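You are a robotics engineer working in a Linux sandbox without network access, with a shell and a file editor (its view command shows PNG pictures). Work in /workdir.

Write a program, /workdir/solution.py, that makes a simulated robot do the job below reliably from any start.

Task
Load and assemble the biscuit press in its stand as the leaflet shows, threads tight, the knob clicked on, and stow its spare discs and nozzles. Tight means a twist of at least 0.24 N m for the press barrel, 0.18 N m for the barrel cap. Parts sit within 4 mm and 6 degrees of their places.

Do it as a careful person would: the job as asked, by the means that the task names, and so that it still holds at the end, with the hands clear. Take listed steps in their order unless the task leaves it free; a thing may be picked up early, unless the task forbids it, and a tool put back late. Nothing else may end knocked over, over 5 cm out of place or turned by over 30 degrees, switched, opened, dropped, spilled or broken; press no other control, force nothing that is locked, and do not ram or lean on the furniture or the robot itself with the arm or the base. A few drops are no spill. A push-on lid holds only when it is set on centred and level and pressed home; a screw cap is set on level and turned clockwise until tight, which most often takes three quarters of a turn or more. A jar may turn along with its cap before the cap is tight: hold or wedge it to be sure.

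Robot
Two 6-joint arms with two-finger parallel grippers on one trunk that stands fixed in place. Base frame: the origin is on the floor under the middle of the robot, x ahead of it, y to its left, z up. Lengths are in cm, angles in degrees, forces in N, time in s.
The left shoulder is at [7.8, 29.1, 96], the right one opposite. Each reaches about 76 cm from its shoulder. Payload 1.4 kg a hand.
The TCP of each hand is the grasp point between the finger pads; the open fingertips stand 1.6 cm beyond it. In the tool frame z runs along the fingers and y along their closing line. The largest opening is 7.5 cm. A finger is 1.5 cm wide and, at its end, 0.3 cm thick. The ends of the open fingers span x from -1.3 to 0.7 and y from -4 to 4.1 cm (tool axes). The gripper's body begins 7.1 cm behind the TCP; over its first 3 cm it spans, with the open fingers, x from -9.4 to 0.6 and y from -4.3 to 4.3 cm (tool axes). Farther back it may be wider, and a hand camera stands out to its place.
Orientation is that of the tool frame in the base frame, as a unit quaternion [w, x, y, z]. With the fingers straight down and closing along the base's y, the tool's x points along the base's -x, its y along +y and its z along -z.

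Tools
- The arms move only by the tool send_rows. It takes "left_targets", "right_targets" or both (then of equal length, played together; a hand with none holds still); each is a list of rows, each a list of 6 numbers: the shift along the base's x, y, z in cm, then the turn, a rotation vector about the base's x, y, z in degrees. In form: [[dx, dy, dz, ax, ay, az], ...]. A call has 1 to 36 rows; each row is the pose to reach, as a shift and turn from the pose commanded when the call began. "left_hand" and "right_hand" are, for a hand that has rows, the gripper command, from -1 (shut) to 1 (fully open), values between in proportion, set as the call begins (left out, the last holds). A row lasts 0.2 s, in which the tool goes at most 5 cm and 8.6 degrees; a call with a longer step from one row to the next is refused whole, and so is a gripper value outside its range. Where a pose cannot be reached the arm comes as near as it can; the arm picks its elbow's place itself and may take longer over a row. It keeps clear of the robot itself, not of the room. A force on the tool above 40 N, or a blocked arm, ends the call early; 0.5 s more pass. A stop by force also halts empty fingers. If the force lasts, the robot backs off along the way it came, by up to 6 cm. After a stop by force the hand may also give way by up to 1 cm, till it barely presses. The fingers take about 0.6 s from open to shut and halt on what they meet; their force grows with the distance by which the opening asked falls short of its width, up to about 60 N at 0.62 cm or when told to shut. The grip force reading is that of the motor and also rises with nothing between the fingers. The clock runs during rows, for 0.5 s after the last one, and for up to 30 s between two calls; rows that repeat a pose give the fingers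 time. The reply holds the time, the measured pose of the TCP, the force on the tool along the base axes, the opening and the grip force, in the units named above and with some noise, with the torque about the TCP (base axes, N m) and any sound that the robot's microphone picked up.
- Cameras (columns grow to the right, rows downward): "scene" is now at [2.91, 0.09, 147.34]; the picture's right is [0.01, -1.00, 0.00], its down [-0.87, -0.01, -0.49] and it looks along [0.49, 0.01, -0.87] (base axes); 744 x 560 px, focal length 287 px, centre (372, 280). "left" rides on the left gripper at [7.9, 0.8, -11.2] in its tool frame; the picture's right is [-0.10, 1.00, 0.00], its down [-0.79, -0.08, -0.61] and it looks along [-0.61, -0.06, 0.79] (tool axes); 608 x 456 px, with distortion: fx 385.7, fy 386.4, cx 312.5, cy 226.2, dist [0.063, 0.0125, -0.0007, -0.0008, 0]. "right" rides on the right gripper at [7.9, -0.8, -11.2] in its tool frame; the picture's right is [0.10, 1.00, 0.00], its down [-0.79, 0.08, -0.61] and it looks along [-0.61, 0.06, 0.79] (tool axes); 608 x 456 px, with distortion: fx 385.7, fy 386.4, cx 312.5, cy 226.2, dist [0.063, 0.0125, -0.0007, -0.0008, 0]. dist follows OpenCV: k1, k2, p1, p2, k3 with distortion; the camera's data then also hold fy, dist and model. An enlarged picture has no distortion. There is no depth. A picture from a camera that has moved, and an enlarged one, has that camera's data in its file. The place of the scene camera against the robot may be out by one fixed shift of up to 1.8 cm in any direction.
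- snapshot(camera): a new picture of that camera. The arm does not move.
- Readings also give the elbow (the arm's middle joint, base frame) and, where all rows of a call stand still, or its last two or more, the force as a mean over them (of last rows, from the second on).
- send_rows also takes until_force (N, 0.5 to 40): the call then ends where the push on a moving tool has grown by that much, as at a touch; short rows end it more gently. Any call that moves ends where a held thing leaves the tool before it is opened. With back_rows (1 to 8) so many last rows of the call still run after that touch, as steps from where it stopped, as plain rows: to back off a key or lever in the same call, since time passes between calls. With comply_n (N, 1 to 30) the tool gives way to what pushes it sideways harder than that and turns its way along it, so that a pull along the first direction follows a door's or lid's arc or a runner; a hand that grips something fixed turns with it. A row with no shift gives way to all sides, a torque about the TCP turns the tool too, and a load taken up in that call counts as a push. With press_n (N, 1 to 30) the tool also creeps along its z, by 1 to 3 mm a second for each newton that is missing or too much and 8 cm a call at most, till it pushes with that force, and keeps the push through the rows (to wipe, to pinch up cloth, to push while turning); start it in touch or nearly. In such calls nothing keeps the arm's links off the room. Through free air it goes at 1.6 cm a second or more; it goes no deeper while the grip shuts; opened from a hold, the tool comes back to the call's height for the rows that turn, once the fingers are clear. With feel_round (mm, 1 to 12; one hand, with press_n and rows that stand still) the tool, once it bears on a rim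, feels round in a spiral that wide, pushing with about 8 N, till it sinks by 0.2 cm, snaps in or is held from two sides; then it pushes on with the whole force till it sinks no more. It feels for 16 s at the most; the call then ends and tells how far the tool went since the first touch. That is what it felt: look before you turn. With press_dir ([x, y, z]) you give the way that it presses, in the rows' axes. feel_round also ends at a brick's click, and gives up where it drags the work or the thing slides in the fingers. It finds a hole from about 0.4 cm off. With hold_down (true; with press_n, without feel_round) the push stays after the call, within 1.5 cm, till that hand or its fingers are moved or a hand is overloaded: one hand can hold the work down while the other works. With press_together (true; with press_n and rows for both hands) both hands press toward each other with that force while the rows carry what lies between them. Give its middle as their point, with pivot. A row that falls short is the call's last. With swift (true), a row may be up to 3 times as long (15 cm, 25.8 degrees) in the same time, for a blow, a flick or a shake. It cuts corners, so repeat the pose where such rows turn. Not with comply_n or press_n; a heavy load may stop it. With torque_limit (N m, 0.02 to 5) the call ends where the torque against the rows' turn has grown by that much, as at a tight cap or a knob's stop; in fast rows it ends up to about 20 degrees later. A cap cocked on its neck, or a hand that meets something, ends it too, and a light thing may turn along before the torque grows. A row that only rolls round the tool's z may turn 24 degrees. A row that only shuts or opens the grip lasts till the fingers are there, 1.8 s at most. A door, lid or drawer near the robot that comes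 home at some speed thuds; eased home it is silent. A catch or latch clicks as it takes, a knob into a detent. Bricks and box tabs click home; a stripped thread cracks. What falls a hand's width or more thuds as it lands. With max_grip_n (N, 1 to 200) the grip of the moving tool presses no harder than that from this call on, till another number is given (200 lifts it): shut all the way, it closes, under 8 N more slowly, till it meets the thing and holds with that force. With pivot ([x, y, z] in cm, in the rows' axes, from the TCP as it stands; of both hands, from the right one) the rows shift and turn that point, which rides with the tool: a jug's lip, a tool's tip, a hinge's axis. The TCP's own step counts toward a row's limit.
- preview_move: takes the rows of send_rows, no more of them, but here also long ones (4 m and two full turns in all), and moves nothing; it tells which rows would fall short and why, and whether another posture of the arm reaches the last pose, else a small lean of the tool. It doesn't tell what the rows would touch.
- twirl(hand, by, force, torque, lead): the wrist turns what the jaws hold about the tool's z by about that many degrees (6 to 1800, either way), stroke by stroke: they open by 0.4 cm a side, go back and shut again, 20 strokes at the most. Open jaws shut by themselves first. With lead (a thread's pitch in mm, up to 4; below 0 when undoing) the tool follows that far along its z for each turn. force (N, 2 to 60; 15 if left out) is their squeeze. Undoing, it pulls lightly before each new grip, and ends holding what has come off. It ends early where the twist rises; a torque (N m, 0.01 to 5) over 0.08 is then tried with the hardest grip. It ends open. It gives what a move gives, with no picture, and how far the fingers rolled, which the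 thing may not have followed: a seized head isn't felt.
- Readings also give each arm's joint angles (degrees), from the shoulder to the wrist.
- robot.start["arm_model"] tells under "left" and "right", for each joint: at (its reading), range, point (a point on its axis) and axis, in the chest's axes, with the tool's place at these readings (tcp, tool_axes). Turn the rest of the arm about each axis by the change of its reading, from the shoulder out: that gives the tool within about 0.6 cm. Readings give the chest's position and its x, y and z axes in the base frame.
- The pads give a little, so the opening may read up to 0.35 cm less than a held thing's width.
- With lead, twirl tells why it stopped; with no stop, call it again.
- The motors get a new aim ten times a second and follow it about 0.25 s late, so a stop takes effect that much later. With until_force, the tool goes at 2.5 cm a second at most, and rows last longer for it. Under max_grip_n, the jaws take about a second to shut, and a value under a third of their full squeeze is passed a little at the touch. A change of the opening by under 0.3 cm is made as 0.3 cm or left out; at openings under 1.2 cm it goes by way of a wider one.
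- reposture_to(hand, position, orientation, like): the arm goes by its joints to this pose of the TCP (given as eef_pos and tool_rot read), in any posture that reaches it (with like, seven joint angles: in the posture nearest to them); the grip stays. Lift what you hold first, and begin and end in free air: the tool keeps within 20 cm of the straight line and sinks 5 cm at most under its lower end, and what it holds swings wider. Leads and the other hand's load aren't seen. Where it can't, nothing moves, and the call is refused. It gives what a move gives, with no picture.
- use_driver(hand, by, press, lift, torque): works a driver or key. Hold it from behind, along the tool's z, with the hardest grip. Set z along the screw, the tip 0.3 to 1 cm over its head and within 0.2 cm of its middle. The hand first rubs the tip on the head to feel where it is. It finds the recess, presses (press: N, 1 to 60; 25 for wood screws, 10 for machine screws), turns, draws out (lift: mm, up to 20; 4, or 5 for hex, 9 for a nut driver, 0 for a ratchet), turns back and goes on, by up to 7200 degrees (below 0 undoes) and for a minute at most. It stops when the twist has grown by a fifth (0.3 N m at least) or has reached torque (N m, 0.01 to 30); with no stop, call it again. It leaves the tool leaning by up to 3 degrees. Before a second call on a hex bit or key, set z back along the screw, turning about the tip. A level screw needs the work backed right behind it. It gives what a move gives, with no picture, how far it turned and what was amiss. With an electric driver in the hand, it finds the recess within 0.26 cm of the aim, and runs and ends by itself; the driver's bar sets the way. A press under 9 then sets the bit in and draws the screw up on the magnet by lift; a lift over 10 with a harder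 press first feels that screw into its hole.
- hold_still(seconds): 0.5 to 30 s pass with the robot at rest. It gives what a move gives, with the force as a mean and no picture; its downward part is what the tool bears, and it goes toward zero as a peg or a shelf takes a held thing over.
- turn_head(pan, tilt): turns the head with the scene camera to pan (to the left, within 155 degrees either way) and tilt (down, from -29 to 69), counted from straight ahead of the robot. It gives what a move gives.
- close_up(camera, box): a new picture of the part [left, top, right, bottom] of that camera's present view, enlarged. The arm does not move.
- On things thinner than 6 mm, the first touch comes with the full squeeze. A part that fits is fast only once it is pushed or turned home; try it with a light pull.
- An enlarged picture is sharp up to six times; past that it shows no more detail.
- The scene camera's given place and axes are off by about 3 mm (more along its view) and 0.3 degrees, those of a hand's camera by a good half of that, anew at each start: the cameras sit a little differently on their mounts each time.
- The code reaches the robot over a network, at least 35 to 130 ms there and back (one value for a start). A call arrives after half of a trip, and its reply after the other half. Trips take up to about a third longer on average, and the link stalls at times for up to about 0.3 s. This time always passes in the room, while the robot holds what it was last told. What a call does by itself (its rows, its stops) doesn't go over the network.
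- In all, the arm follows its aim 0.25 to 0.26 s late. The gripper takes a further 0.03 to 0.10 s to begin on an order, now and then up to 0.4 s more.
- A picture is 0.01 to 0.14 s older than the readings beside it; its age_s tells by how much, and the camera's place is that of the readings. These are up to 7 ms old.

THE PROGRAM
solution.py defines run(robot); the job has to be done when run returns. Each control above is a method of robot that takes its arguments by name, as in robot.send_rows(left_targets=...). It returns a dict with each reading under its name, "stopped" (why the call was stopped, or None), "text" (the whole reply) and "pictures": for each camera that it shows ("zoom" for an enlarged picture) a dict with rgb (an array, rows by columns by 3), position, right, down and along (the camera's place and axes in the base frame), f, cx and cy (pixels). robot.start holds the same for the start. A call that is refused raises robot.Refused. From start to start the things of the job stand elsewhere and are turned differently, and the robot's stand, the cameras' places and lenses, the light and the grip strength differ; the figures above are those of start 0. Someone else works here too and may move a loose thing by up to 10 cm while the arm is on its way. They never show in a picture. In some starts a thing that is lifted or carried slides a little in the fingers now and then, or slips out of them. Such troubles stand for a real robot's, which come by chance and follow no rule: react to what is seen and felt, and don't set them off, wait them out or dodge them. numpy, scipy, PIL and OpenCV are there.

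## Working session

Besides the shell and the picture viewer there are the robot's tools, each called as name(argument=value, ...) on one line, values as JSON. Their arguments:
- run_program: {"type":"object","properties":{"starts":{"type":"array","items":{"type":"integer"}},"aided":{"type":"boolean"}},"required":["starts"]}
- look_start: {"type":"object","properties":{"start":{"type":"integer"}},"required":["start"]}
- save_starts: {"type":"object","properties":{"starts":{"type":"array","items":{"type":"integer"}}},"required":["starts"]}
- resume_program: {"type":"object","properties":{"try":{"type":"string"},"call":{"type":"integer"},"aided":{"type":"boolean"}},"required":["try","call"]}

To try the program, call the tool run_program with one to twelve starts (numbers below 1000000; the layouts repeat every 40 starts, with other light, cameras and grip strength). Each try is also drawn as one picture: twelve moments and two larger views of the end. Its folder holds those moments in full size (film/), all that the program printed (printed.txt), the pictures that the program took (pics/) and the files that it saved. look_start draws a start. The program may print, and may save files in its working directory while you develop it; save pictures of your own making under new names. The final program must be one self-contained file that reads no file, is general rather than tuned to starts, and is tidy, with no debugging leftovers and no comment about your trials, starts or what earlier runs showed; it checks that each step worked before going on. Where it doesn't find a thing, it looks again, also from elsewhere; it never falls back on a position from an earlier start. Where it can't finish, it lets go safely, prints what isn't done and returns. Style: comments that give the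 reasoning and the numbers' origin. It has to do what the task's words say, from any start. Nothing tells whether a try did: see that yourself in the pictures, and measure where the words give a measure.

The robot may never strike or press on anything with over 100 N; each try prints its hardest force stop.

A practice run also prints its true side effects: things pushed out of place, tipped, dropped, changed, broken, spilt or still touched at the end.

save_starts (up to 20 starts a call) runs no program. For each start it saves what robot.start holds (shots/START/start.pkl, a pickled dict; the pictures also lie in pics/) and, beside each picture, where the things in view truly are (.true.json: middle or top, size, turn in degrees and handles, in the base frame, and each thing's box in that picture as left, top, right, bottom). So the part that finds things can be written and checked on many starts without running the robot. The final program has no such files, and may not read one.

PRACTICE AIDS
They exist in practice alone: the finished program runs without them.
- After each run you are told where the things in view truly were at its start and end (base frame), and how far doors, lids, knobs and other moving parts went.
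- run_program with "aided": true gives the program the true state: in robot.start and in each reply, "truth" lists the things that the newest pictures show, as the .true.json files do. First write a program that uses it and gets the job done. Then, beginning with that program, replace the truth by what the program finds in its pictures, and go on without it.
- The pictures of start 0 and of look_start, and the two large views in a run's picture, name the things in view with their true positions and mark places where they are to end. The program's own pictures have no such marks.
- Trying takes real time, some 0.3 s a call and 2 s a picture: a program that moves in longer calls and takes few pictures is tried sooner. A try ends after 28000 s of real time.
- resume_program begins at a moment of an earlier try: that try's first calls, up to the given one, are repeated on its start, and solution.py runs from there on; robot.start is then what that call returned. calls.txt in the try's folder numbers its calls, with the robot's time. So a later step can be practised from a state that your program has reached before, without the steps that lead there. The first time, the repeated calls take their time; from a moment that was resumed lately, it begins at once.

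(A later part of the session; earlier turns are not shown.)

```bash
cd /workdir; ls; wc -l src/*; cat dev/mk.sh
```

```text
dev
pics
runs
shots
solution.py
src
start0
surv
view
    94 src/a_geometry.py
   111 src/b_shapes.py
   326 src/c_vision.py
   167 src/d_parts.py
   245 src/e_arm.py
   181 src/f_plan.py
   130 src/g_survey.py
   288 src/h_world.py
   219 src/i_handle.py
   427 src/j_job.py
  2188 total
#!/bin/bash
# usage: mk.sh [dev file]  -> solution.py
cd /workdir; cat src/[a-z]_*.py > solution.py
for f in "$@"; do cat $f >> solution.py; done
python3 -c "compile(open('/workdir/solution.py').read(),'s','exec')"
```

```bash
cd /workdir; cat src/i_handle.py
```

```text
# ---------------------------------------------------------------------------
# Handling: picking a part up, and setting it down or into its place.
# ---------------------------------------------------------------------------

HOVER = 4.0         # a hand stops this far above its work to look


def spiral(count, pitch):
    """The shift for a further try at a hole. The tries spread evenly, like the seeds in a sunflower."""
    return about(2, 137.5 * count) @ X * pitch * np.sqrt(count)


class Grasp:
    """One way to move a part: the arm, the tool's pose in the part's frame, the opening that the part
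    asks for, and the part's pose where it is let go."""

    def __init__(self, arm, grip, width, target, cost):
        self.arm, self.grip, self.width, self.target, self.cost = arm, grip, width, target, cost


class Handler(World):
    def grip_costs(self, arm, poses, grips, opening, rise, bodies):
        """What each grip costs on a part at each pose, there and on the way up from there."""
        tools, balls = poses[:, None] @ grips, hand_balls(opening)
        costs = self.room.cost(arm, tools, balls, bodies) + (angle_from_down(tools[..., :3, 2]) / 31) ** 2
        for height in (1.5, rise):
            fine = np.isfinite(costs)
            above = drawn_up(tools[fine], height)
            blind = self.room.open_view(arm, above, tools[fine][:, :3, 3]) < 8
            costs[fine] += 0.4 * self.room.cost(arm, above, balls, bodies) + 1.5 * blind
        return costs

    def plan(self, part, source, targets, rise, choice, target_costs=0.0):
        """The best grasp that takes a part from the source pose to one of the targets by one of a choice of grips,
        or None. The part's symmetry leaves the hand's direction free at either end, so each is chosen by itself."""
        (grips, costs, width), alike = choice, likenesses(part)
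        sources, ends = source @ alike, (np.array(targets)[:, None] @ alike).reshape(-1, 4, 4)
        best, others = None, self.room.bodies(part)
        for arm in self.arms:
            take = self.grip_costs(arm, sources, grips, min(width + 2, FULL_OPENING), HOVER + 1, others + [Body(part.solids, source)])
            fine = np.isfinite(take)
            take[fine] += 0.4 * self.room.cost(arm, (sources[:, None] @ grips)[fine], hand_balls(width), others)      # once shut
            usable = np.isfinite(take).any(0)
            if not usable.any():
                continue
            put = self.grip_costs(arm, ends, grips[usable], width + 0.8, rise, others)
            put += np.repeat(np.broadcast_to(target_costs, len(targets)), len(alike))[:, None]
            total = costs[usable] + take[:, usable].min(0) + put.min(0)
            k = total.argmin()
            if np.isfinite(total[k]) and (best is None or total[k] < best.cost):
                grip = grips[usable][k]
                swings = np.nan_to_num(cdist(arm.solve(sources @ grip), arm.solve(ends @ grip)))        # among equals, the shortest way
                pairs = take[:, usable][:, k, None] + put[:, k] + 0.001 * swings
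                first, last = np.unravel_index(pairs.argmin(), pairs.shape)
                best = Grasp(arm, alike[first] @ grip, width, ends[last] @ inv(alike[first]), total[k])
        return best

    def free_spots(self, part):
        """Upright poses on bare table, well apart from each other and from all things."""
        room = self.room
        xy = np.stack(np.meshgrid(np.arange(24, 62, 2.0), np.arange(-36, 42, 2.0)), -1).reshape(-1, 2)
        points = np.c_[xy, np.full(len(xy), room.table + 0.3)]
        space = np.min([gaps_to(body, points, np.zeros(len(xy))) for body in room.bodies(part)] + [room.look_up(room.bare, xy)], axis=0)
        worth = np.minimum(space - part.radius, 5) - 0.06 * norm(xy - (part.middle + self.stand.middle)[:2] / 2, axis=1)
        worth[space < part.radius + 1.2] = -np.inf
        spots = []
        while len(spots) < 14 and np.isfinite(worth.max()):
            spots.append(pose((*xy[worth.argmax()], room.table)))
            worth[norm(xy - spots[-1][:2, 3], axis=1) < 7] = -np.inf
        return spots

    def pedestal(self):
        rack = self.parts["drying block"]
        return [] if rack.pose is None else [rack.pose @ pose((*PEDESTAL, 2.2))]

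    def lies_flat(self, part, T):
        """Whether a part is a disc that lies face down, and not on the pedestal, which its rim overhangs."""
        return part.height < 0.5 and abs(T[2, 2]) > 0.97 and all(norm((T - top)[:3, 3]) > 1.5 for top in self.pedestal())

    def grip_choices(self, part, T, target):
        """The kinds of grip, best first, in which a part at pose T can be set into its place."""
        lying_down = abs(T[2, 2]) < 0.7
        if self.lies_flat(part, T):
            return [flat_grips(part)]
        if abs(target[2, 2]) < 0.5:     # the pads square up a disc best by its faces
            return [face_grips(part)] * int(lying_down) + [rim_grips(part, 135)]
        # A barrel that is held askew can't be set on its thread level enough.
        return [] if lying_down and part.name == "barrel" else [rim_grips(part, 45)]

    def stage(self, part, target, rise):
        """Stands a part upright on a free spot from which a hand can take it on to the target.
        Where no hand can do that in one go, lays it on its side in a way that makes it possible."""
        def cost(source, end, height, choice):
            return getattr(self.plan(part, source, [end], height, choice), "cost", np.inf)

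        spots = self.free_spots(part) + self.pedestal() * (part.name in ("blue disc", "yellow disc"))
        onward = np.array([cost(spot, target, rise, self.grip_choices(part, spot, target)[0]) for spot in spots])
        anyhow = flat_grips(part) if self.lies_flat(part, part.pose) else rim_grips(part, 172.5, anywhere=True)
        grasp = self.plan(part, part.pose, spots, HOVER, anyhow, onward) if spots else None
        sides = [(spots[k] @ upright((0, 0, 0), yaw) @ rest, k) for k in np.argsort(onward)[:5] for yaw in range(0, 360, 45)
                 for rest in resting_poses(part) if abs(rest[2, 2]) < 0.5]
        if grasp is None and sides:
            further = [onward[k] + cost(side, spots[k], HOVER, rim_grips(part, 75, anywhere=True)) for side, k in sides]
            grasp = self.plan(part, part.pose, [side for side, _ in sides], HOVER, anyhow, np.minimum(further, 60))
        if grasp is None:
            raise Failure(f"no hand can take the {part.name} where it lies")
        self.pick(part, grasp)
        self.set_down(grasp.arm, grasp.target)

    def set_down(self, arm, target):
        part = arm.load
        self.bring(arm, lifted(target, 2.5) @ inv(arm.hold))
        self.sight_load(arm, self.picture(arm.name))
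        arm.settle(lifted(target, 0.8) @ inv(arm.hold), tolerance=(0.15, 0.4))
        self.lower(arm, lifted(target, -0.3) @ inv(arm.hold))
        self.release(arm, arm.opening + 1.6, HOVER)
        part.pose = pose((*part.pose[:2, 3], target[2, 3]), target[:3, :3])

    def sight_loose(self, arm, picture, part, shift, reach):
        """Fits a part that stands free; whatever it stands on is taken to have moved with it."""
        before = part.pose
        found = self.sight(arm, picture, part, lying(shift, 8, 0.3 if part.tilt < 5 or part.name == "barrel" else 2), reach)
        for other in self.room.bodies(part):
            if part.carrier and part.carrier in (other, other.carrier):
                other.pose = pose((part.pose - before)[:3, 3] * (1, 1, 0)) @ other.pose
        return found

    def pick(self, part, grasp):
        arm = grasp.arm
        arm.set_fingers(min(grasp.width + 2, FULL_OPENING))

        def hover_and_look(shift, reach):
            self.bring(arm, drawn_up(part.pose @ grasp.grip, HOVER + 1))
            return self.sight_loose(arm, self.picture(arm.name), part, shift, reach)

        too_flat = angle_from_down((part.pose @ grasp.grip @ arm.mount)[:3, 2]) > 55       # no view to measure by
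        if too_flat or not hover_and_look(1.0, 2.5):
            if not any(self.sight_loose(arm, picture, part, 1.0, 2.5) for picture in self.views(arm, part.middle, 24, 2)):
                part.not_at.append(part.middle)
                raise Failure(f"the {part.name} is not where it was")
            hover_and_look(0.3, 0.8)
        arm.settle(drawn_up(part.pose @ grasp.grip, 2.5), tolerance=(0.15, 0.4))
        arm.line(part.pose @ grasp.grip, 0.6)
        self.sight_loose(arm, self.picture(arm.name), part, 0.3, 0.8)
        arm.settle(part.pose @ grasp.grip, tolerance=(0.1, 0.15))
        if self.lies_flat(part, part.pose):        # its rim is only 4 mm high, so the fingertips feel for what it lies on
            self.lower(arm, lifted(part.pose @ grasp.grip, -0.25))
        with suppress(Stopped):     # when the dough yields, the robot may take it for lost
            arm.set_fingers(part.shut, part.squeeze)
        # The pads give, so the opening reads up to 0.35 cm less than the width.
        least = 0 if part.shut else max(grasp.width - 0.4, grasp.width / 2)
        if arm.read("finger_force") < 2 or not least < arm.opening < grasp.width + 0.3:
            raise Failure(f"the fingers did not close on the {part.name}")
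        # The pads centre the part between them.
        arm.hold = inv(arm.tool()) @ part.pose
        arm.hold[1, 3] -= apply(arm.hold, Z * part.grip)[1]
        arm.load, arm.taken_from, arm.held_width = part, part.pose, arm.opening
        part.held, part.seat, part.carrier, part.laid_out = True, None, None, None
        arm.line(drawn_up(arm.tool(), HOVER), 0.8)

    def release(self, arm, opening, rise):
        part = arm.load
        part.pose, part.held, arm.load = arm.tool() @ arm.hold, False, None
        arm.set_fingers(min(opening, FULL_OPENING), part.squeeze)
        arm.line(drawn_up(arm.tool(), rise), 0.8)

    def lower(self, arm, tool, rim=0.0, hop=0.07):
        """Lowers the hand in short steps until it is at the pose tool or bears on something, and returns
        the height that is left. Above a rim of the given height the wrist keeps the load over its goal.
        Should it hang on that rim, it hops along a spiral: sliding would only drag the loose work along."""
        foot = arm.hold[:3, 3] if arm.load else TIP
        goal, hops, stuck, lowest = apply(tool, foot), 0, 0, np.inf
        while True:
            height = apply(arm.tool(), foot)[2] - goal[2]
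            stuck, lowest = (0, height) if height < lowest - 0.1 else (stuck + 1, lowest)
            bears, inside = stuck > 1 and arm.touches or stuck > 3, height < max(rim - 0.6, 0.3)
            if height < 0.05 or bears and (inside or rim < 0.5 or hops == 6):
                return height
            rise = -min(0.5 if inside else 0.3, height + 0.1) - 0.25 * stuck      # a stuck joint needs a longer pull
            if bears:
                hops, lowest, rise = hops + 1, np.inf, max(0.5, rim + 0.3 - height)
            wander = spiral(hops, hop)
            if inside:
                arm.line(pose(wander + Z * (height + rise)) @ tool, 0.25)
            else:
                arm.follow([arm.by_wrist(arm.solve(lifted(arm.tool(), rise)), foot, goal + wander)])

    def aim(self, arm, seat, height, receiver):
        """Brings the load over its seat at a height, correcting by what the hand's camera sees of both.
        Returns the seat, moved to where the part that receives the load is seen to be."""
        part = arm.load
        self.bring(arm, self.look_out(arm, lifted(self.stand.pose @ seat, height + 1.5) @ inv(arm.hold), seat, receiver))
        received = receiver is None or receiver.name == "barrel"        # its clear wall hardly shows from above
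        for look in range(4):
            picture = self.picture(arm.name)
            if not self.sight_stand(arm, picture) and not look:
                raise Failure("the stand is not where it was")
            if receiver:
                if self.sight(arm, picture, receiver, spread((0.05, 0.05, 0.03), (0.8, 0.8, 1) if receiver.name == "plunger" else 0.3), 0.4):
                    receiver.seat, received = inv(self.stand.pose) @ receiver.pose, True
                seat = pose(np.r_[apply(receiver.seat, Z * receiver.height)[:2], seat[2, 3]], seat[:3, :3])
            self.sight_load(arm, picture)
            target = lifted(self.stand.pose @ seat, height)
            miss = (part.pose - target)[:3, 3]
            if norm(miss[:2]) > 1.5:
                arm.line(lifted(target, 1) @ inv(arm.hold))
            arm.settle(target @ inv(arm.hold), arm.hold[:3, 3], (0.1, 0.3))
            if look and norm(miss) < 0.5:
                break
        if not received:
            raise Failure(f"the {receiver.name} is not seen in its place")
        return seat

    def gauge(self, arm):
        """Looks at the stand and the load together. Returns the picture, and whether it shows the load."""
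        picture = self.picture(arm.name)
        self.sight_stand(arm, picture)
        return picture, self.sight_load(arm, picture)
```

```bash
cd /workdir; cat src/j_job.py
```

```text
# ---------------------------------------------------------------------------
# The job.
# ---------------------------------------------------------------------------

PUSH = 12.0     # N. The loose stand turns along at 0.2 N m; pushed down like this it holds 0.7 N m.
STRIDE = 10.0   # degrees between two looks at the twist, which grows by 0.04 N m a degree once a thread is home


class Step:
    """One picture of the leaflet. seat: the part's place in the stand's frame; short: how far above that the
    hand ends its way down; entry: how much higher again the part is clear of what it goes into;
    twist: what a thread is tightened to, in N m."""

    def __init__(self, name, seat, short, entry, receiver=None, twist=0.0, click=False, rim=None, slack=0.4):
        self.name, self.seat, self.short, self.entry = name, seat, short, entry
        self.receiver, self.twist, self.click, self.rim, self.slack = receiver, twist, click, rim or entry, slack
        self.set_on = lifted(seat, short) if twist or click else seat       # where it rests before it is made fast


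STEPS = [
    Step("ring", pose((*SOCKET, BOARD)), 0, 0.6, slack=0.3),
    Step("red disc", pose((*SOCKET, 2.6)), 1.4, 0, "ring"),
    Step("barrel", pose((*SOCKET, 3.0)), 0.6, 0.2, "ring", twist=0.48),
    Step("dough", pose((*SOCKET, 3.0)), 8.0, 2.0, "barrel", slack=0.8),
    Step("plunger", pose((*SOCKET, 8.0)), 0, 5.0, "barrel", slack=2),
    Step("cap", pose((*SOCKET, 12.05)), 0.6, 4.55, "plunger", twist=0.36, rim=3.4, slack=0.8),
    Step("knob", pose((*SOCKET, 16.05)), 0.3, 0.85, "plunger", click=True, slack=0.45),
    Step("blue disc", on_edge(*SLOTS[0], BOARD), 0.7, 0.9, slack=0.5),
    Step("yellow disc", on_edge(*SLOTS[1], BOARD), 0.7, 0.9, slack=0.5),
    Step("first nozzle", pose((*PEGS[0], BOARD)), 0, 1.2),
    Step("second nozzle", pose((*PEGS[1], BOARD)), 0, 1.2)]


def clockwise(T, degrees):
    return T @ upright((0, 0, 0), -np.asarray(degrees, float))


class Job(Handler):
    def turning_range(self, part, at):
        """The arm, the grip at the start of a stroke and the stroke's length with which a part is best turned."""
        grips, costs, _ = rim_grips(part, 30)
        costs = costs + (angle_from_down(grips[:, :3, 2]) / 31) ** 2       # a tilted hand has to swing round as it turns
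        turns, options = np.arange(0, 360, STRIDE), []
        for arm in self.arms:
            each = self.grip_costs(arm, clockwise(at, turns), grips, part.width + 1.2, HOVER, self.room.bodies(part))
            for count in range(3, 19):
                total = costs + np.mean([np.roll(each, -k, 0) for k in range(count + 1)], axis=0) + 30 / count
                first, grip = np.unravel_index(total.argmin(), total.shape)
                options.append((total.min(), arm, clockwise(pose(), turns[first]) @ grips[grip], count * STRIDE))
        cost, *choice = min(options, key=lambda option: option[0])
        if not np.isfinite(cost):
            raise Failure(f"no hand has room to turn the {part.name}")
        return choice

    def stroke(self, arm, at, grip, length, twist, idle, felt):
        """Turns what the hand grips by up to length degrees, pushing down: in one go while the thread runs free,
        then bit by bit. idle collects what the twist reads on a free thread. Returns the angle and the twist at the end."""
        turned, stopped = 0.0, False
        while turned < length and felt < twist:
            further = min(turned + (STRIDE / 4 if felt > 0.12 else STRIDE if stopped or felt > 0.06 else length), length)
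            path = arm.solve(clockwise(at, np.linspace(turned, further, max(int((further - turned) / 5), 3) + 1)) @ grip)
            try:
                arm.bear_down(path, PUSH, **{"torque_limit": 0.3} if further - turned > STRIDE else {})
            except Stopped:
                if further - turned <= STRIDE:
                    raise
                turned, stopped = max(-wrap(heading((inv(at) @ arm.tool() @ inv(grip))[:3, 0]) + 90) + 90, 0), True
                continue
            turned, stopped, reading = further, False, arm.read("moment")[2]
            felt = reading - np.median(idle)
            if felt < 0.12:
                idle.append(reading)
        return turned, felt

    def screw(self, step, part):
        """Turns a part that sits on its thread until it is tight, taking a new grip for each stroke."""
        def place():
            return self.stand.pose @ lifted(step.seat, step.short / 2)
        part.seat = lifted(step.seat, step.short / 2)
        arm, grip, length = self.turning_range(part, place())
        arm.set_fingers(part.width + 1.2)
        self.bring(arm, lifted(place() @ grip, HOVER))
        self.sight_work(arm, part)
        arm.settle(lifted(place() @ grip, 2), tolerance=(0.15, 0.4))
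        arm.line(place() @ grip, 0.6)
        total, idle, felt = 0.0, [0.07], 0.0
        while felt < step.twist:
            if total > 1800:
                raise Failure(f"the {part.name} does not take its thread")
            if total:
                arm.follow(arm.solve(clockwise(place(), np.linspace(length, 0, int(length / 7) + 2)[1:]) @ grip))
            self.sight_work(arm, part)
            arm.settle(place() @ grip, tolerance=(0.1, 0.2))
            arm.set_fingers(0, 45)
            turned, felt = self.stroke(arm, place(), grip, length, step.twist, idle, felt)
            total += turned
            arm.play([arm.rest(arm.joints)] * 2)
            arm.set_fingers(part.width + 1.2, 45)
        arm.line(lifted(arm.tool(), HOVER), 0.8)
        self.check(arm, part, step.seat)

    def side_grips(self, back=0.0, up=0.0):
        """Tool poses all round the rod, in the 2.5 cm between cap and knob, with the fingers' slanted edges
        flat on the cap and their upper corners 0.65 cm past the rod's axis; or so far back and up from there."""
        cap, R = self.parts["cap"], about(2, np.arange(0, 360, 5)) @ about(1, 54) @ DOWN
        return pose(cap.pose[:3, 3] + Z * (cap.height + up) - R @ TIP_CORNERS[0] - (0.15 + back) * unit(R[:, :, 2] * (1, 1, 0)), R)

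    def pushes(self, up):
        """Tool poses, leaning by up to 45 degrees, with the lowest corner of the shut fingertips so far above the knob."""
        knob = self.parts["knob"]
        leans = [(a, b, 0) for a in range(-45, 46, 15) for b in range(-45, 46, 15) if np.hypot(a, b) <= 45]
        R = (about(2, np.arange(0, 360, 15))[:, None] @ rot(leans) @ DOWN).reshape(-1, 3, 3)
        corners = np.array([R @ corner for corner in TIP_CORNERS])
        return pose(apply(knob.pose, Z * knob.height) + up * Z - corners[corners[..., 2].argmin(0), np.arange(len(R))], R)

    def share_out(self):
        """Which arm holds the rod with which side grip, and which pushes the knob with which push."""
        room, options = self.room, []
        others = room.bodies(*(self.parts[name] for name in ("cap", "plunger", "knob")))
        for holder, pusher in (self.arms, self.arms[::-1]):
            holds = sum(room.cost(holder, T, hand_balls(3), others, 2) for T in (self.side_grips(), self.side_grips(4, 1.5)))
            for grip in np.flatnonzero(np.isfinite(holds))[::2]:
                room.busy = {holder: arm_balls(holder, holder.solve(self.side_grips()[grip, None]), hand_balls(0.7))}
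                costs = sum(room.cost(pusher, self.pushes(up), hand_balls(0), room.bodies(self.parts["knob"]), 4) for up in (0, 3))
                fine = np.isfinite(costs)
                costs[fine] += [holds[grip] + (angle_from_down(T[:3, 2]) / 25) ** 2 + (25 / pusher.hardest_push(pusher.solve(T))) ** 8
                                for T in self.pushes(0)[fine]]
                options.append((costs.min(), holder, grip, pusher, costs.argmin()))
        room.busy = {}
        cost, *choice = min(options, key=lambda option: option[0], default=[np.inf])
        if not np.isfinite(cost):
            raise Failure("the hands cannot both get at the knob")
        return choice

    def clamp_rod(self, arm, grip):
        """Pinches the rod with the fingers resting on the cap. A push on the knob then goes into the cap, not the dough."""
        arm.set_fingers(3)
        self.bring(arm, self.side_grips(4, 1.5)[grip])
        for opening, back, up in ((3, 2.5, 0.5), (3, 0, 0.4), (1.5, 0, 0.3)):
            arm.set_fingers(opening)
            picture = self.picture(arm.name)
            self.sight_stand(arm, picture)
            self.sight(arm, picture, self.parts["cap"], spread(0.05, 0.3), 0.4)
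            arm.settle(self.side_grips(back, up)[grip], tolerance=(0.1, 0.2))
        self.lower(arm, self.side_grips(0, -0.15)[grip])
        arm.set_fingers(0)
        if arm.opening < 0.3:
            raise Failure("the fingers missed the rod")

    def push_knob(self, arm, push):
        """Pushes on the knob with the shut fingertips, harder and harder. Tells whether it was heard to snap on."""
        arm.set_fingers(0, 20)
        self.bring(arm, self.pushes(3)[push])
        self.sight_work(arm, self.parts["knob"])
        arm.settle(self.pushes(1)[push], tolerance=(0.15, 0.3))
        self.lower(arm, self.pushes(-0.3)[push])
        q = arm.joints
        forces = np.linspace(8, min(arm.hardest_push(q), 34), 7)        # it takes about 19 N
        snapped = any("snap" in arm.bear_down([q, q], force)["text"] for force in forces)
        arm.play([arm.rest(q)] * 2)
        return snapped

    def click_on(self):
        holder, grip, pusher, push = self.share_out()
        try:
            self.clamp_rod(holder, grip)
            self.room.busy[holder] = arm_balls(holder, holder.joints[None], hand_balls(holder.opening))
            snapped = self.push_knob(pusher, push)
        finally:
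            self.back_off(pusher)
            self.park(pusher)
            self.room.busy = {}
            if norm(step_between(holder.tool(), self.side_grips()[grip])[:3]) < 4:      # it has to come out sideways
                holder.set_fingers(3)
                holder.line(lifted(holder.tool(), 0.4))
                holder.line(self.side_grips(4, 1.5)[grip], 0.8)
        if not snapped:
            raise Failure("the knob did not snap on")

    def take(self, step, part):
        """Picks a part up in a grip that suits its place, if need be after moving it to a better spot."""
        for _ in range(5):
            target = self.stand.pose @ lifted(step.seat, step.short + 0.4 * (step.entry == 0))
            for choice in self.grip_choices(part, part.pose, target):
                grasp = self.plan(part, part.pose, [target], step.entry + HOVER, choice)
                if grasp:
                    self.pick(part, grasp)
                    return grasp, inv(target) @ grasp.target
            self.stage(part, target, step.entry + HOVER)
        raise Failure(f"no hand can take the {part.name} to its place")

    def insert(self, arm, step, goal):
        """Lowers the load into its place; where it sticks, it is lifted out and aimed anew, a little to one side."""
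        for count in range(5):
            goal = self.aim(arm, goal, step.entry + 0.8, self.parts.get(step.receiver))
            left = self.lower(arm, pose(spiral(count, 0.05)) @ self.stand.pose @ goal @ inv(arm.hold), step.rim, 0.08 + 0.015 * count)
            if step.entry <= 2:     # over so short a way a part may just have slid or tipped between the pads
                if not self.gauge(arm)[1] and step.name == "dough":
                    raise Failure("the dough has tipped in the fingers")
                left = (arm.load.pose - self.stand.pose @ goal)[2, 3]
            if left < step.slack:
                return goal
            arm.line(lifted(arm.tool(), step.entry + 1.5 - left), 0.5)
        raise Failure(f"the {step.name} does not go in")

    def set_on_thread(self, arm, goal):
        """Lowers the barrel until its thread catches. That happens a mere 0.2 cm below the ring's rim, too little
        to go by. A light pull tells for sure, for the ring then comes along."""
        ring = self.parts["ring"]

        def ring_height():
            picture, _ = self.gauge(arm)
            return track(picture, ring, spread((0.07, 0.07, 0.4), 0.3), neighbours(picture, ring, self.in_view(arm)), 0.4).pose[2, 3]
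        goal = self.aim(arm, goal, 1.3, ring)
        at_rest = ring_height()
        for hop in range(10):
            target = pose(spiral(hop, 0.07)) @ self.stand.pose @ goal
            arm.settle(lifted(target, 0.7 if hop else 1.3) @ inv(arm.hold), arm.hold[:3, 3], (0.08, 0.3))
            self.lower(arm, lifted(target, -1) @ inv(arm.hold))
            touching = arm.joints
            arm.settle(lifted(arm.tool(), 0.5), arm.hold[:3, 3], (0.3, 0.1))        # the socket is 0.6 cm deep
            if ring_height() > at_rest + 0.2:
                self.lower(arm, lifted(arm.tool(touching), -0.2))
                return
            # The camera tells best in which direction the barrel's foot lies; the touch tells how far off.
            sight, tool = arm.hold[:3, 3] - arm.mount[:3, 3], arm.tool(touching)
            arm.hold = pose(sight * (target[2, 3] + 0.2 - (tool @ arm.hold)[2, 3]) / (tool[2, :3] @ sight)) @ arm.hold
        raise Failure("the barrel does not find its thread")

    def set_on_rod(self, arm, goal):
        """Lowers the knob over the rod's end. The dough gives way under the plunger, so the hand gets down whether
        it has hit the hole or not; but a miss pushes back with some 4.5 N, a hit with 1 N at most."""
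        for hop in range(12):
            if hop % 4 == 0:
                goal = self.aim(arm, goal, 1.65, self.parts["plunger"])
            target = pose(spiral(hop, 0.08)) @ self.stand.pose @ goal
            arm.settle(lifted(target, 1.25) @ inv(arm.hold), arm.hold[:3, 3], (0.06, 0.2))
            left = self.lower(arm, lifted(target, -0.15) @ inv(arm.hold))
            if left < 0.4 and arm.support() < 2.2 + 0.1 * hop:
                return
            arm.line(lifted(arm.tool(), 1.6 - left), 0.5)
        raise Failure("the knob does not find the rod")

    def put(self, step):
        part = self.parts[step.name]
        if part.name == "red disc" and norm(part.middle - self.parts["ring"].middle) < 1.5:
            return self.check(self.nudge(part), part, step.seat)
        grasp, turn = self.take(step, part)
        arm, goal = grasp.arm, lifted(step.seat, step.short) @ turn
        if part.name == "barrel":
            self.set_on_thread(arm, goal)
        elif part.name == "knob":
            self.set_on_rod(arm, goal)
        elif part.name == "red disc":       # it is dropped in, with the lower corners of the fingertips just above the rim
            corner = apply(goal @ grasp.grip, TIP_CORNERS)[:, 2].min()
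            goal = self.insert(arm, step, lifted(goal, max(step.seat[2, 3] + step.short + 0.05 - corner, 0)))
            arm.settle(self.stand.pose @ goal @ inv(arm.hold), arm.hold[:3, 3], (0.05, 0.3))
        else:
            self.insert(arm, step, goal)
        self.release(arm, grasp.width + 0.8, HOVER)
        self.check(arm, part, step.set_on @ turn)

    def sight_dropped(self, arm, picture, disc):
        """The pose of a disc dropped into the ring: flat, or hanging with one edge on the rim and the other in the hole.
        Deep shade blurs its edges there, so it is the red area that decides."""
        ring, view = self.parts["ring"], inv(picture.pose)
        others = [body for body in neighbours(picture, ring, self.in_view(arm)) if body is not disc]
        at = Fit(picture, ring, spread(0.1, 0.3), others).slide(0.4).refine().pose
        outline = picture.pixel(apply(at, ring.corners))
        grid = np.stack(np.meshgrid(*np.linspace(outline.min(0), outline.max(0), 60).T), -1)
        red = cv2.morphologyEx((sample(picture.likeness("red"), grid) > 0.6).astype(np.uint8), cv2.MORPH_OPEN, np.ones((3, 3), np.uint8))
        if not red.any():
            return None
        red, rays = cv2.fillConvexPoly(red, cv2.convexHull(cv2.findNonZero(red)), 1).ravel() > 0, picture.rays(grid)
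        behind = cast([(ring.solids, view @ at)] + [(body.solids, view @ body.pose) for body in others], rays)[0]

        def overlap(T):
            shown = cast([(disc.solids, view @ T)], rays)[0] < behind
            return (shown & red).sum() / (shown | red).sum()
        flat = [pose((shift, 0, 0.4)) for shift in (0, 0.08)]
        hanging = [pose((shift, 0, 1.1), about(1, -21)) @ pose(-0.2 * Z) for shift in (0.15, 0.35)]
        best = max((at @ upright((0, 0, 0), a) @ T for a in range(0, 360, 30) for T in flat + hanging), key=overlap)
        return best if overlap(best) > 0.75 else None

    def sight_seated(self, arm, picture, part):
        """Fits a part in its seat and returns its pose, or None if it is not seen there."""
        if part.name == "red disc":
            return self.sight_dropped(arm, picture, part)
        if part.name == "dough":        # the barrel's wall blurs its edges, but its colour shows through
            others = [body for body in neighbours(picture, part, self.in_view(arm)) if body is not self.parts["barrel"]]
            veiled = Fit(picture, Body([turned("veiled", 2.2, part.height, 1.6)], pose(part.middle - Z * part.height / 2)), EXACT, others)
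            return part.pose if veiled.colour_share(0) > 0.65 else None
        lean = 1.5 if part.name in ("plunger", "knob") else 3       # the barrel and the rod leave these little play
        return part.pose if self.sight(arm, picture, part, spread(0.25, lean), 0.6) else None

    def check(self, arm, part, seat):
        """Makes sure that a part sits in a seat; what one look doubts, two more decide. No seat lets a part lean
        by over 5 degrees, and a look may add 3 to that."""
        part.seat, seen = seat, None
        self.move_with_stand()
        self.bring(arm, self.look_out(arm, arm.tool(), seat, part))
        for picture in chain([self.picture(arm.name)], self.views(arm, part.middle, 24, 2)):
            if not self.sight_stand(arm, picture):
                continue
            expected, found = part.pose, self.sight_seated(arm, picture, part)
            self.move_with_stand()
            if found is not None:
                seen, off = found, inv(expected) @ found
                lean = abs(wrap(angle(off[:3, 2], Z), 180 if part.two_sided else 360))
                shift = apply(off, Z * part.height / 2) - Z * part.height / 2
                if norm(shift * (1, 1, 0.5 if part.name == "barrel" else 1)) < 0.4 and lean < 8:      # clear walls show their height poorly
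                    part.leads, part.ghost = [], None
                    return
        if part.name == "red disc" and seen is not None:
            part.pose, part.leads, part.ghost = seen, [], None
        else:
            part.leads, part.ghost = part.leads + [part.middle], Body(part.solids, part.pose)
        part.seat, part.done = None, False
        raise Failure(f"the {part.name} is not seen in its place")

    def nudge(self, disc):
        """Pushes a disc that hangs on the ring's rim into the ring, by closing the fingers just above that rim."""
        ring = self.parts["ring"]
        R = about(2, heading(disc.pose[:3, 2]) + np.array([[90], [-90]])) @ about(1, np.arange(-30, 31, 10)) @ DOWN

        def tools(up):
            return pose(apply(ring.pose, Z * ring.height) + (up + 0.69 * np.abs(R[..., 2, :1])) * Z - R @ TIP, R).reshape(-1, 4, 4)
        costs = np.array([self.room.cost(arm, tools(0.1), hand_balls(6.4), self.room.bodies(disc, ring)) for arm in self.arms])
        side, k = np.unravel_index((costs + (angle_from_down(tools(0)[:, :3, 2]) / 22) ** 2).argmin(), costs.shape)
        arm = self.arms[side]
        arm.set_fingers(6.4)
        self.bring(arm, tools(HOVER)[k])
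        for up in (1.5, 0.1):
            self.sight_work(arm, ring)
            arm.settle(tools(up)[k], tolerance=(0.1, 0.1))
        arm.set_fingers(3.4, 10)
        arm.set_fingers(6.4, 10)
        arm.line(tools(HOVER)[k], 0.8)
        return arm

    def back_off(self, arm):
        """Lifts a hand until it is clear of all things."""
        for _ in range(4):
            if self.room.clearance(arm, arm.joints[None], self.balls(arm), self.room.bodies())[0] < 2:
                arm.line(drawn_up(arm.tool(), 2), 0.8)

    def free_hands(self):
        """Puts back what a hand still holds, lets go of all else, and lifts the hands clear."""
        for arm in self.arms:
            arm.play([arm.rest(arm.joints)] * 4)
            part = arm.load
            if arm.has_lost_load:
                part.leads.append(np.r_[(arm.tool() @ arm.hold)[:2, 3], self.room.table + 2])
                arm.load, part.held, part.pose = None, False, None
                arm.line(drawn_up(arm.tool(), 5))       # it may have landed on end right between the fingers
            elif part:
                self.back_off(arm)
                self.set_down(arm, arm.taken_from)
            elif arm.read("finger_force") > 2:
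                arm.set_fingers(min(arm.opening + 1.5, FULL_OPENING))
            self.back_off(arm)

    def recover(self, step):
        """After a mishap: frees the hands, and finds out anew where the parts of this step are."""
        part, holder = self.parts[step.name], max(self.arms, key=lambda arm: norm(arm.joints - PARKED))
        self.free_hands()
        self.look_round()
        if part.seat is not None or any(norm((place - (self.stand.pose @ step.seat)[:3, 3])[:2]) < 4 for place in part.leads):
            with suppress(Failure):
                self.check(holder, part, step.set_on if part.seat is None else part.seat)
        before = STEPS[STEPS.index(step) - 1]       # the one part that no later one hides or locks in
        receiver = self.parts[before.name]
        if part.seat is None and before.name == step.receiver and not before.twist and receiver.seat is not None:
            with suppress(Failure):
                self.check(holder, receiver, receiver.seat)

    def carry_out(self, step):
        part = self.parts[step.name]
        for arm in self.arms:
            arm.reset_aim()
        self.find_missing()     # all of them, for the arms can keep clear only of what is known
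        if part.pose is None:
            raise Failure(f"the {part.name} is nowhere to be seen")
        if part.seat is None:
            self.put(step)
        if step.twist:
            self.screw(step, part)
        if step.click:
            self.click_on()
        part.done = True

    def to_do(self):
        return [step for step in STEPS if not self.parts[step.name].done]

    def work(self):
        """Does the leaflet's first open step, again and again, until none is left or one keeps going wrong."""
        mishaps, failed = Counter(), None
        while self.to_do():
            try:
                if failed:
                    self.recover(failed)
                failed = None
                self.carry_out(self.to_do()[0])
            except Failure as failure:
                failed = failed or self.to_do()[0]
                mishaps[failed] += 1
                print(f"At the {failed.name}: {failure}.")
                if mishaps[failed] == 6:
                    return


def run(robot):
    job = Job(robot)
    for task in (job.survey, job.work):
        try:
            task()
        except Failure as failure:
            print(f"Stopped because {failure}.")
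            break
    try:
        job.free_hands()
        for arm in job.arms:
            job.park(arm)
    except Failure as failure:
        print(f"The hands are not clear: {failure}.")
    print(f"Not done: {', '.join(step.name for step in job.to_do())}." if job.to_do() else "The press is assembled.")
```

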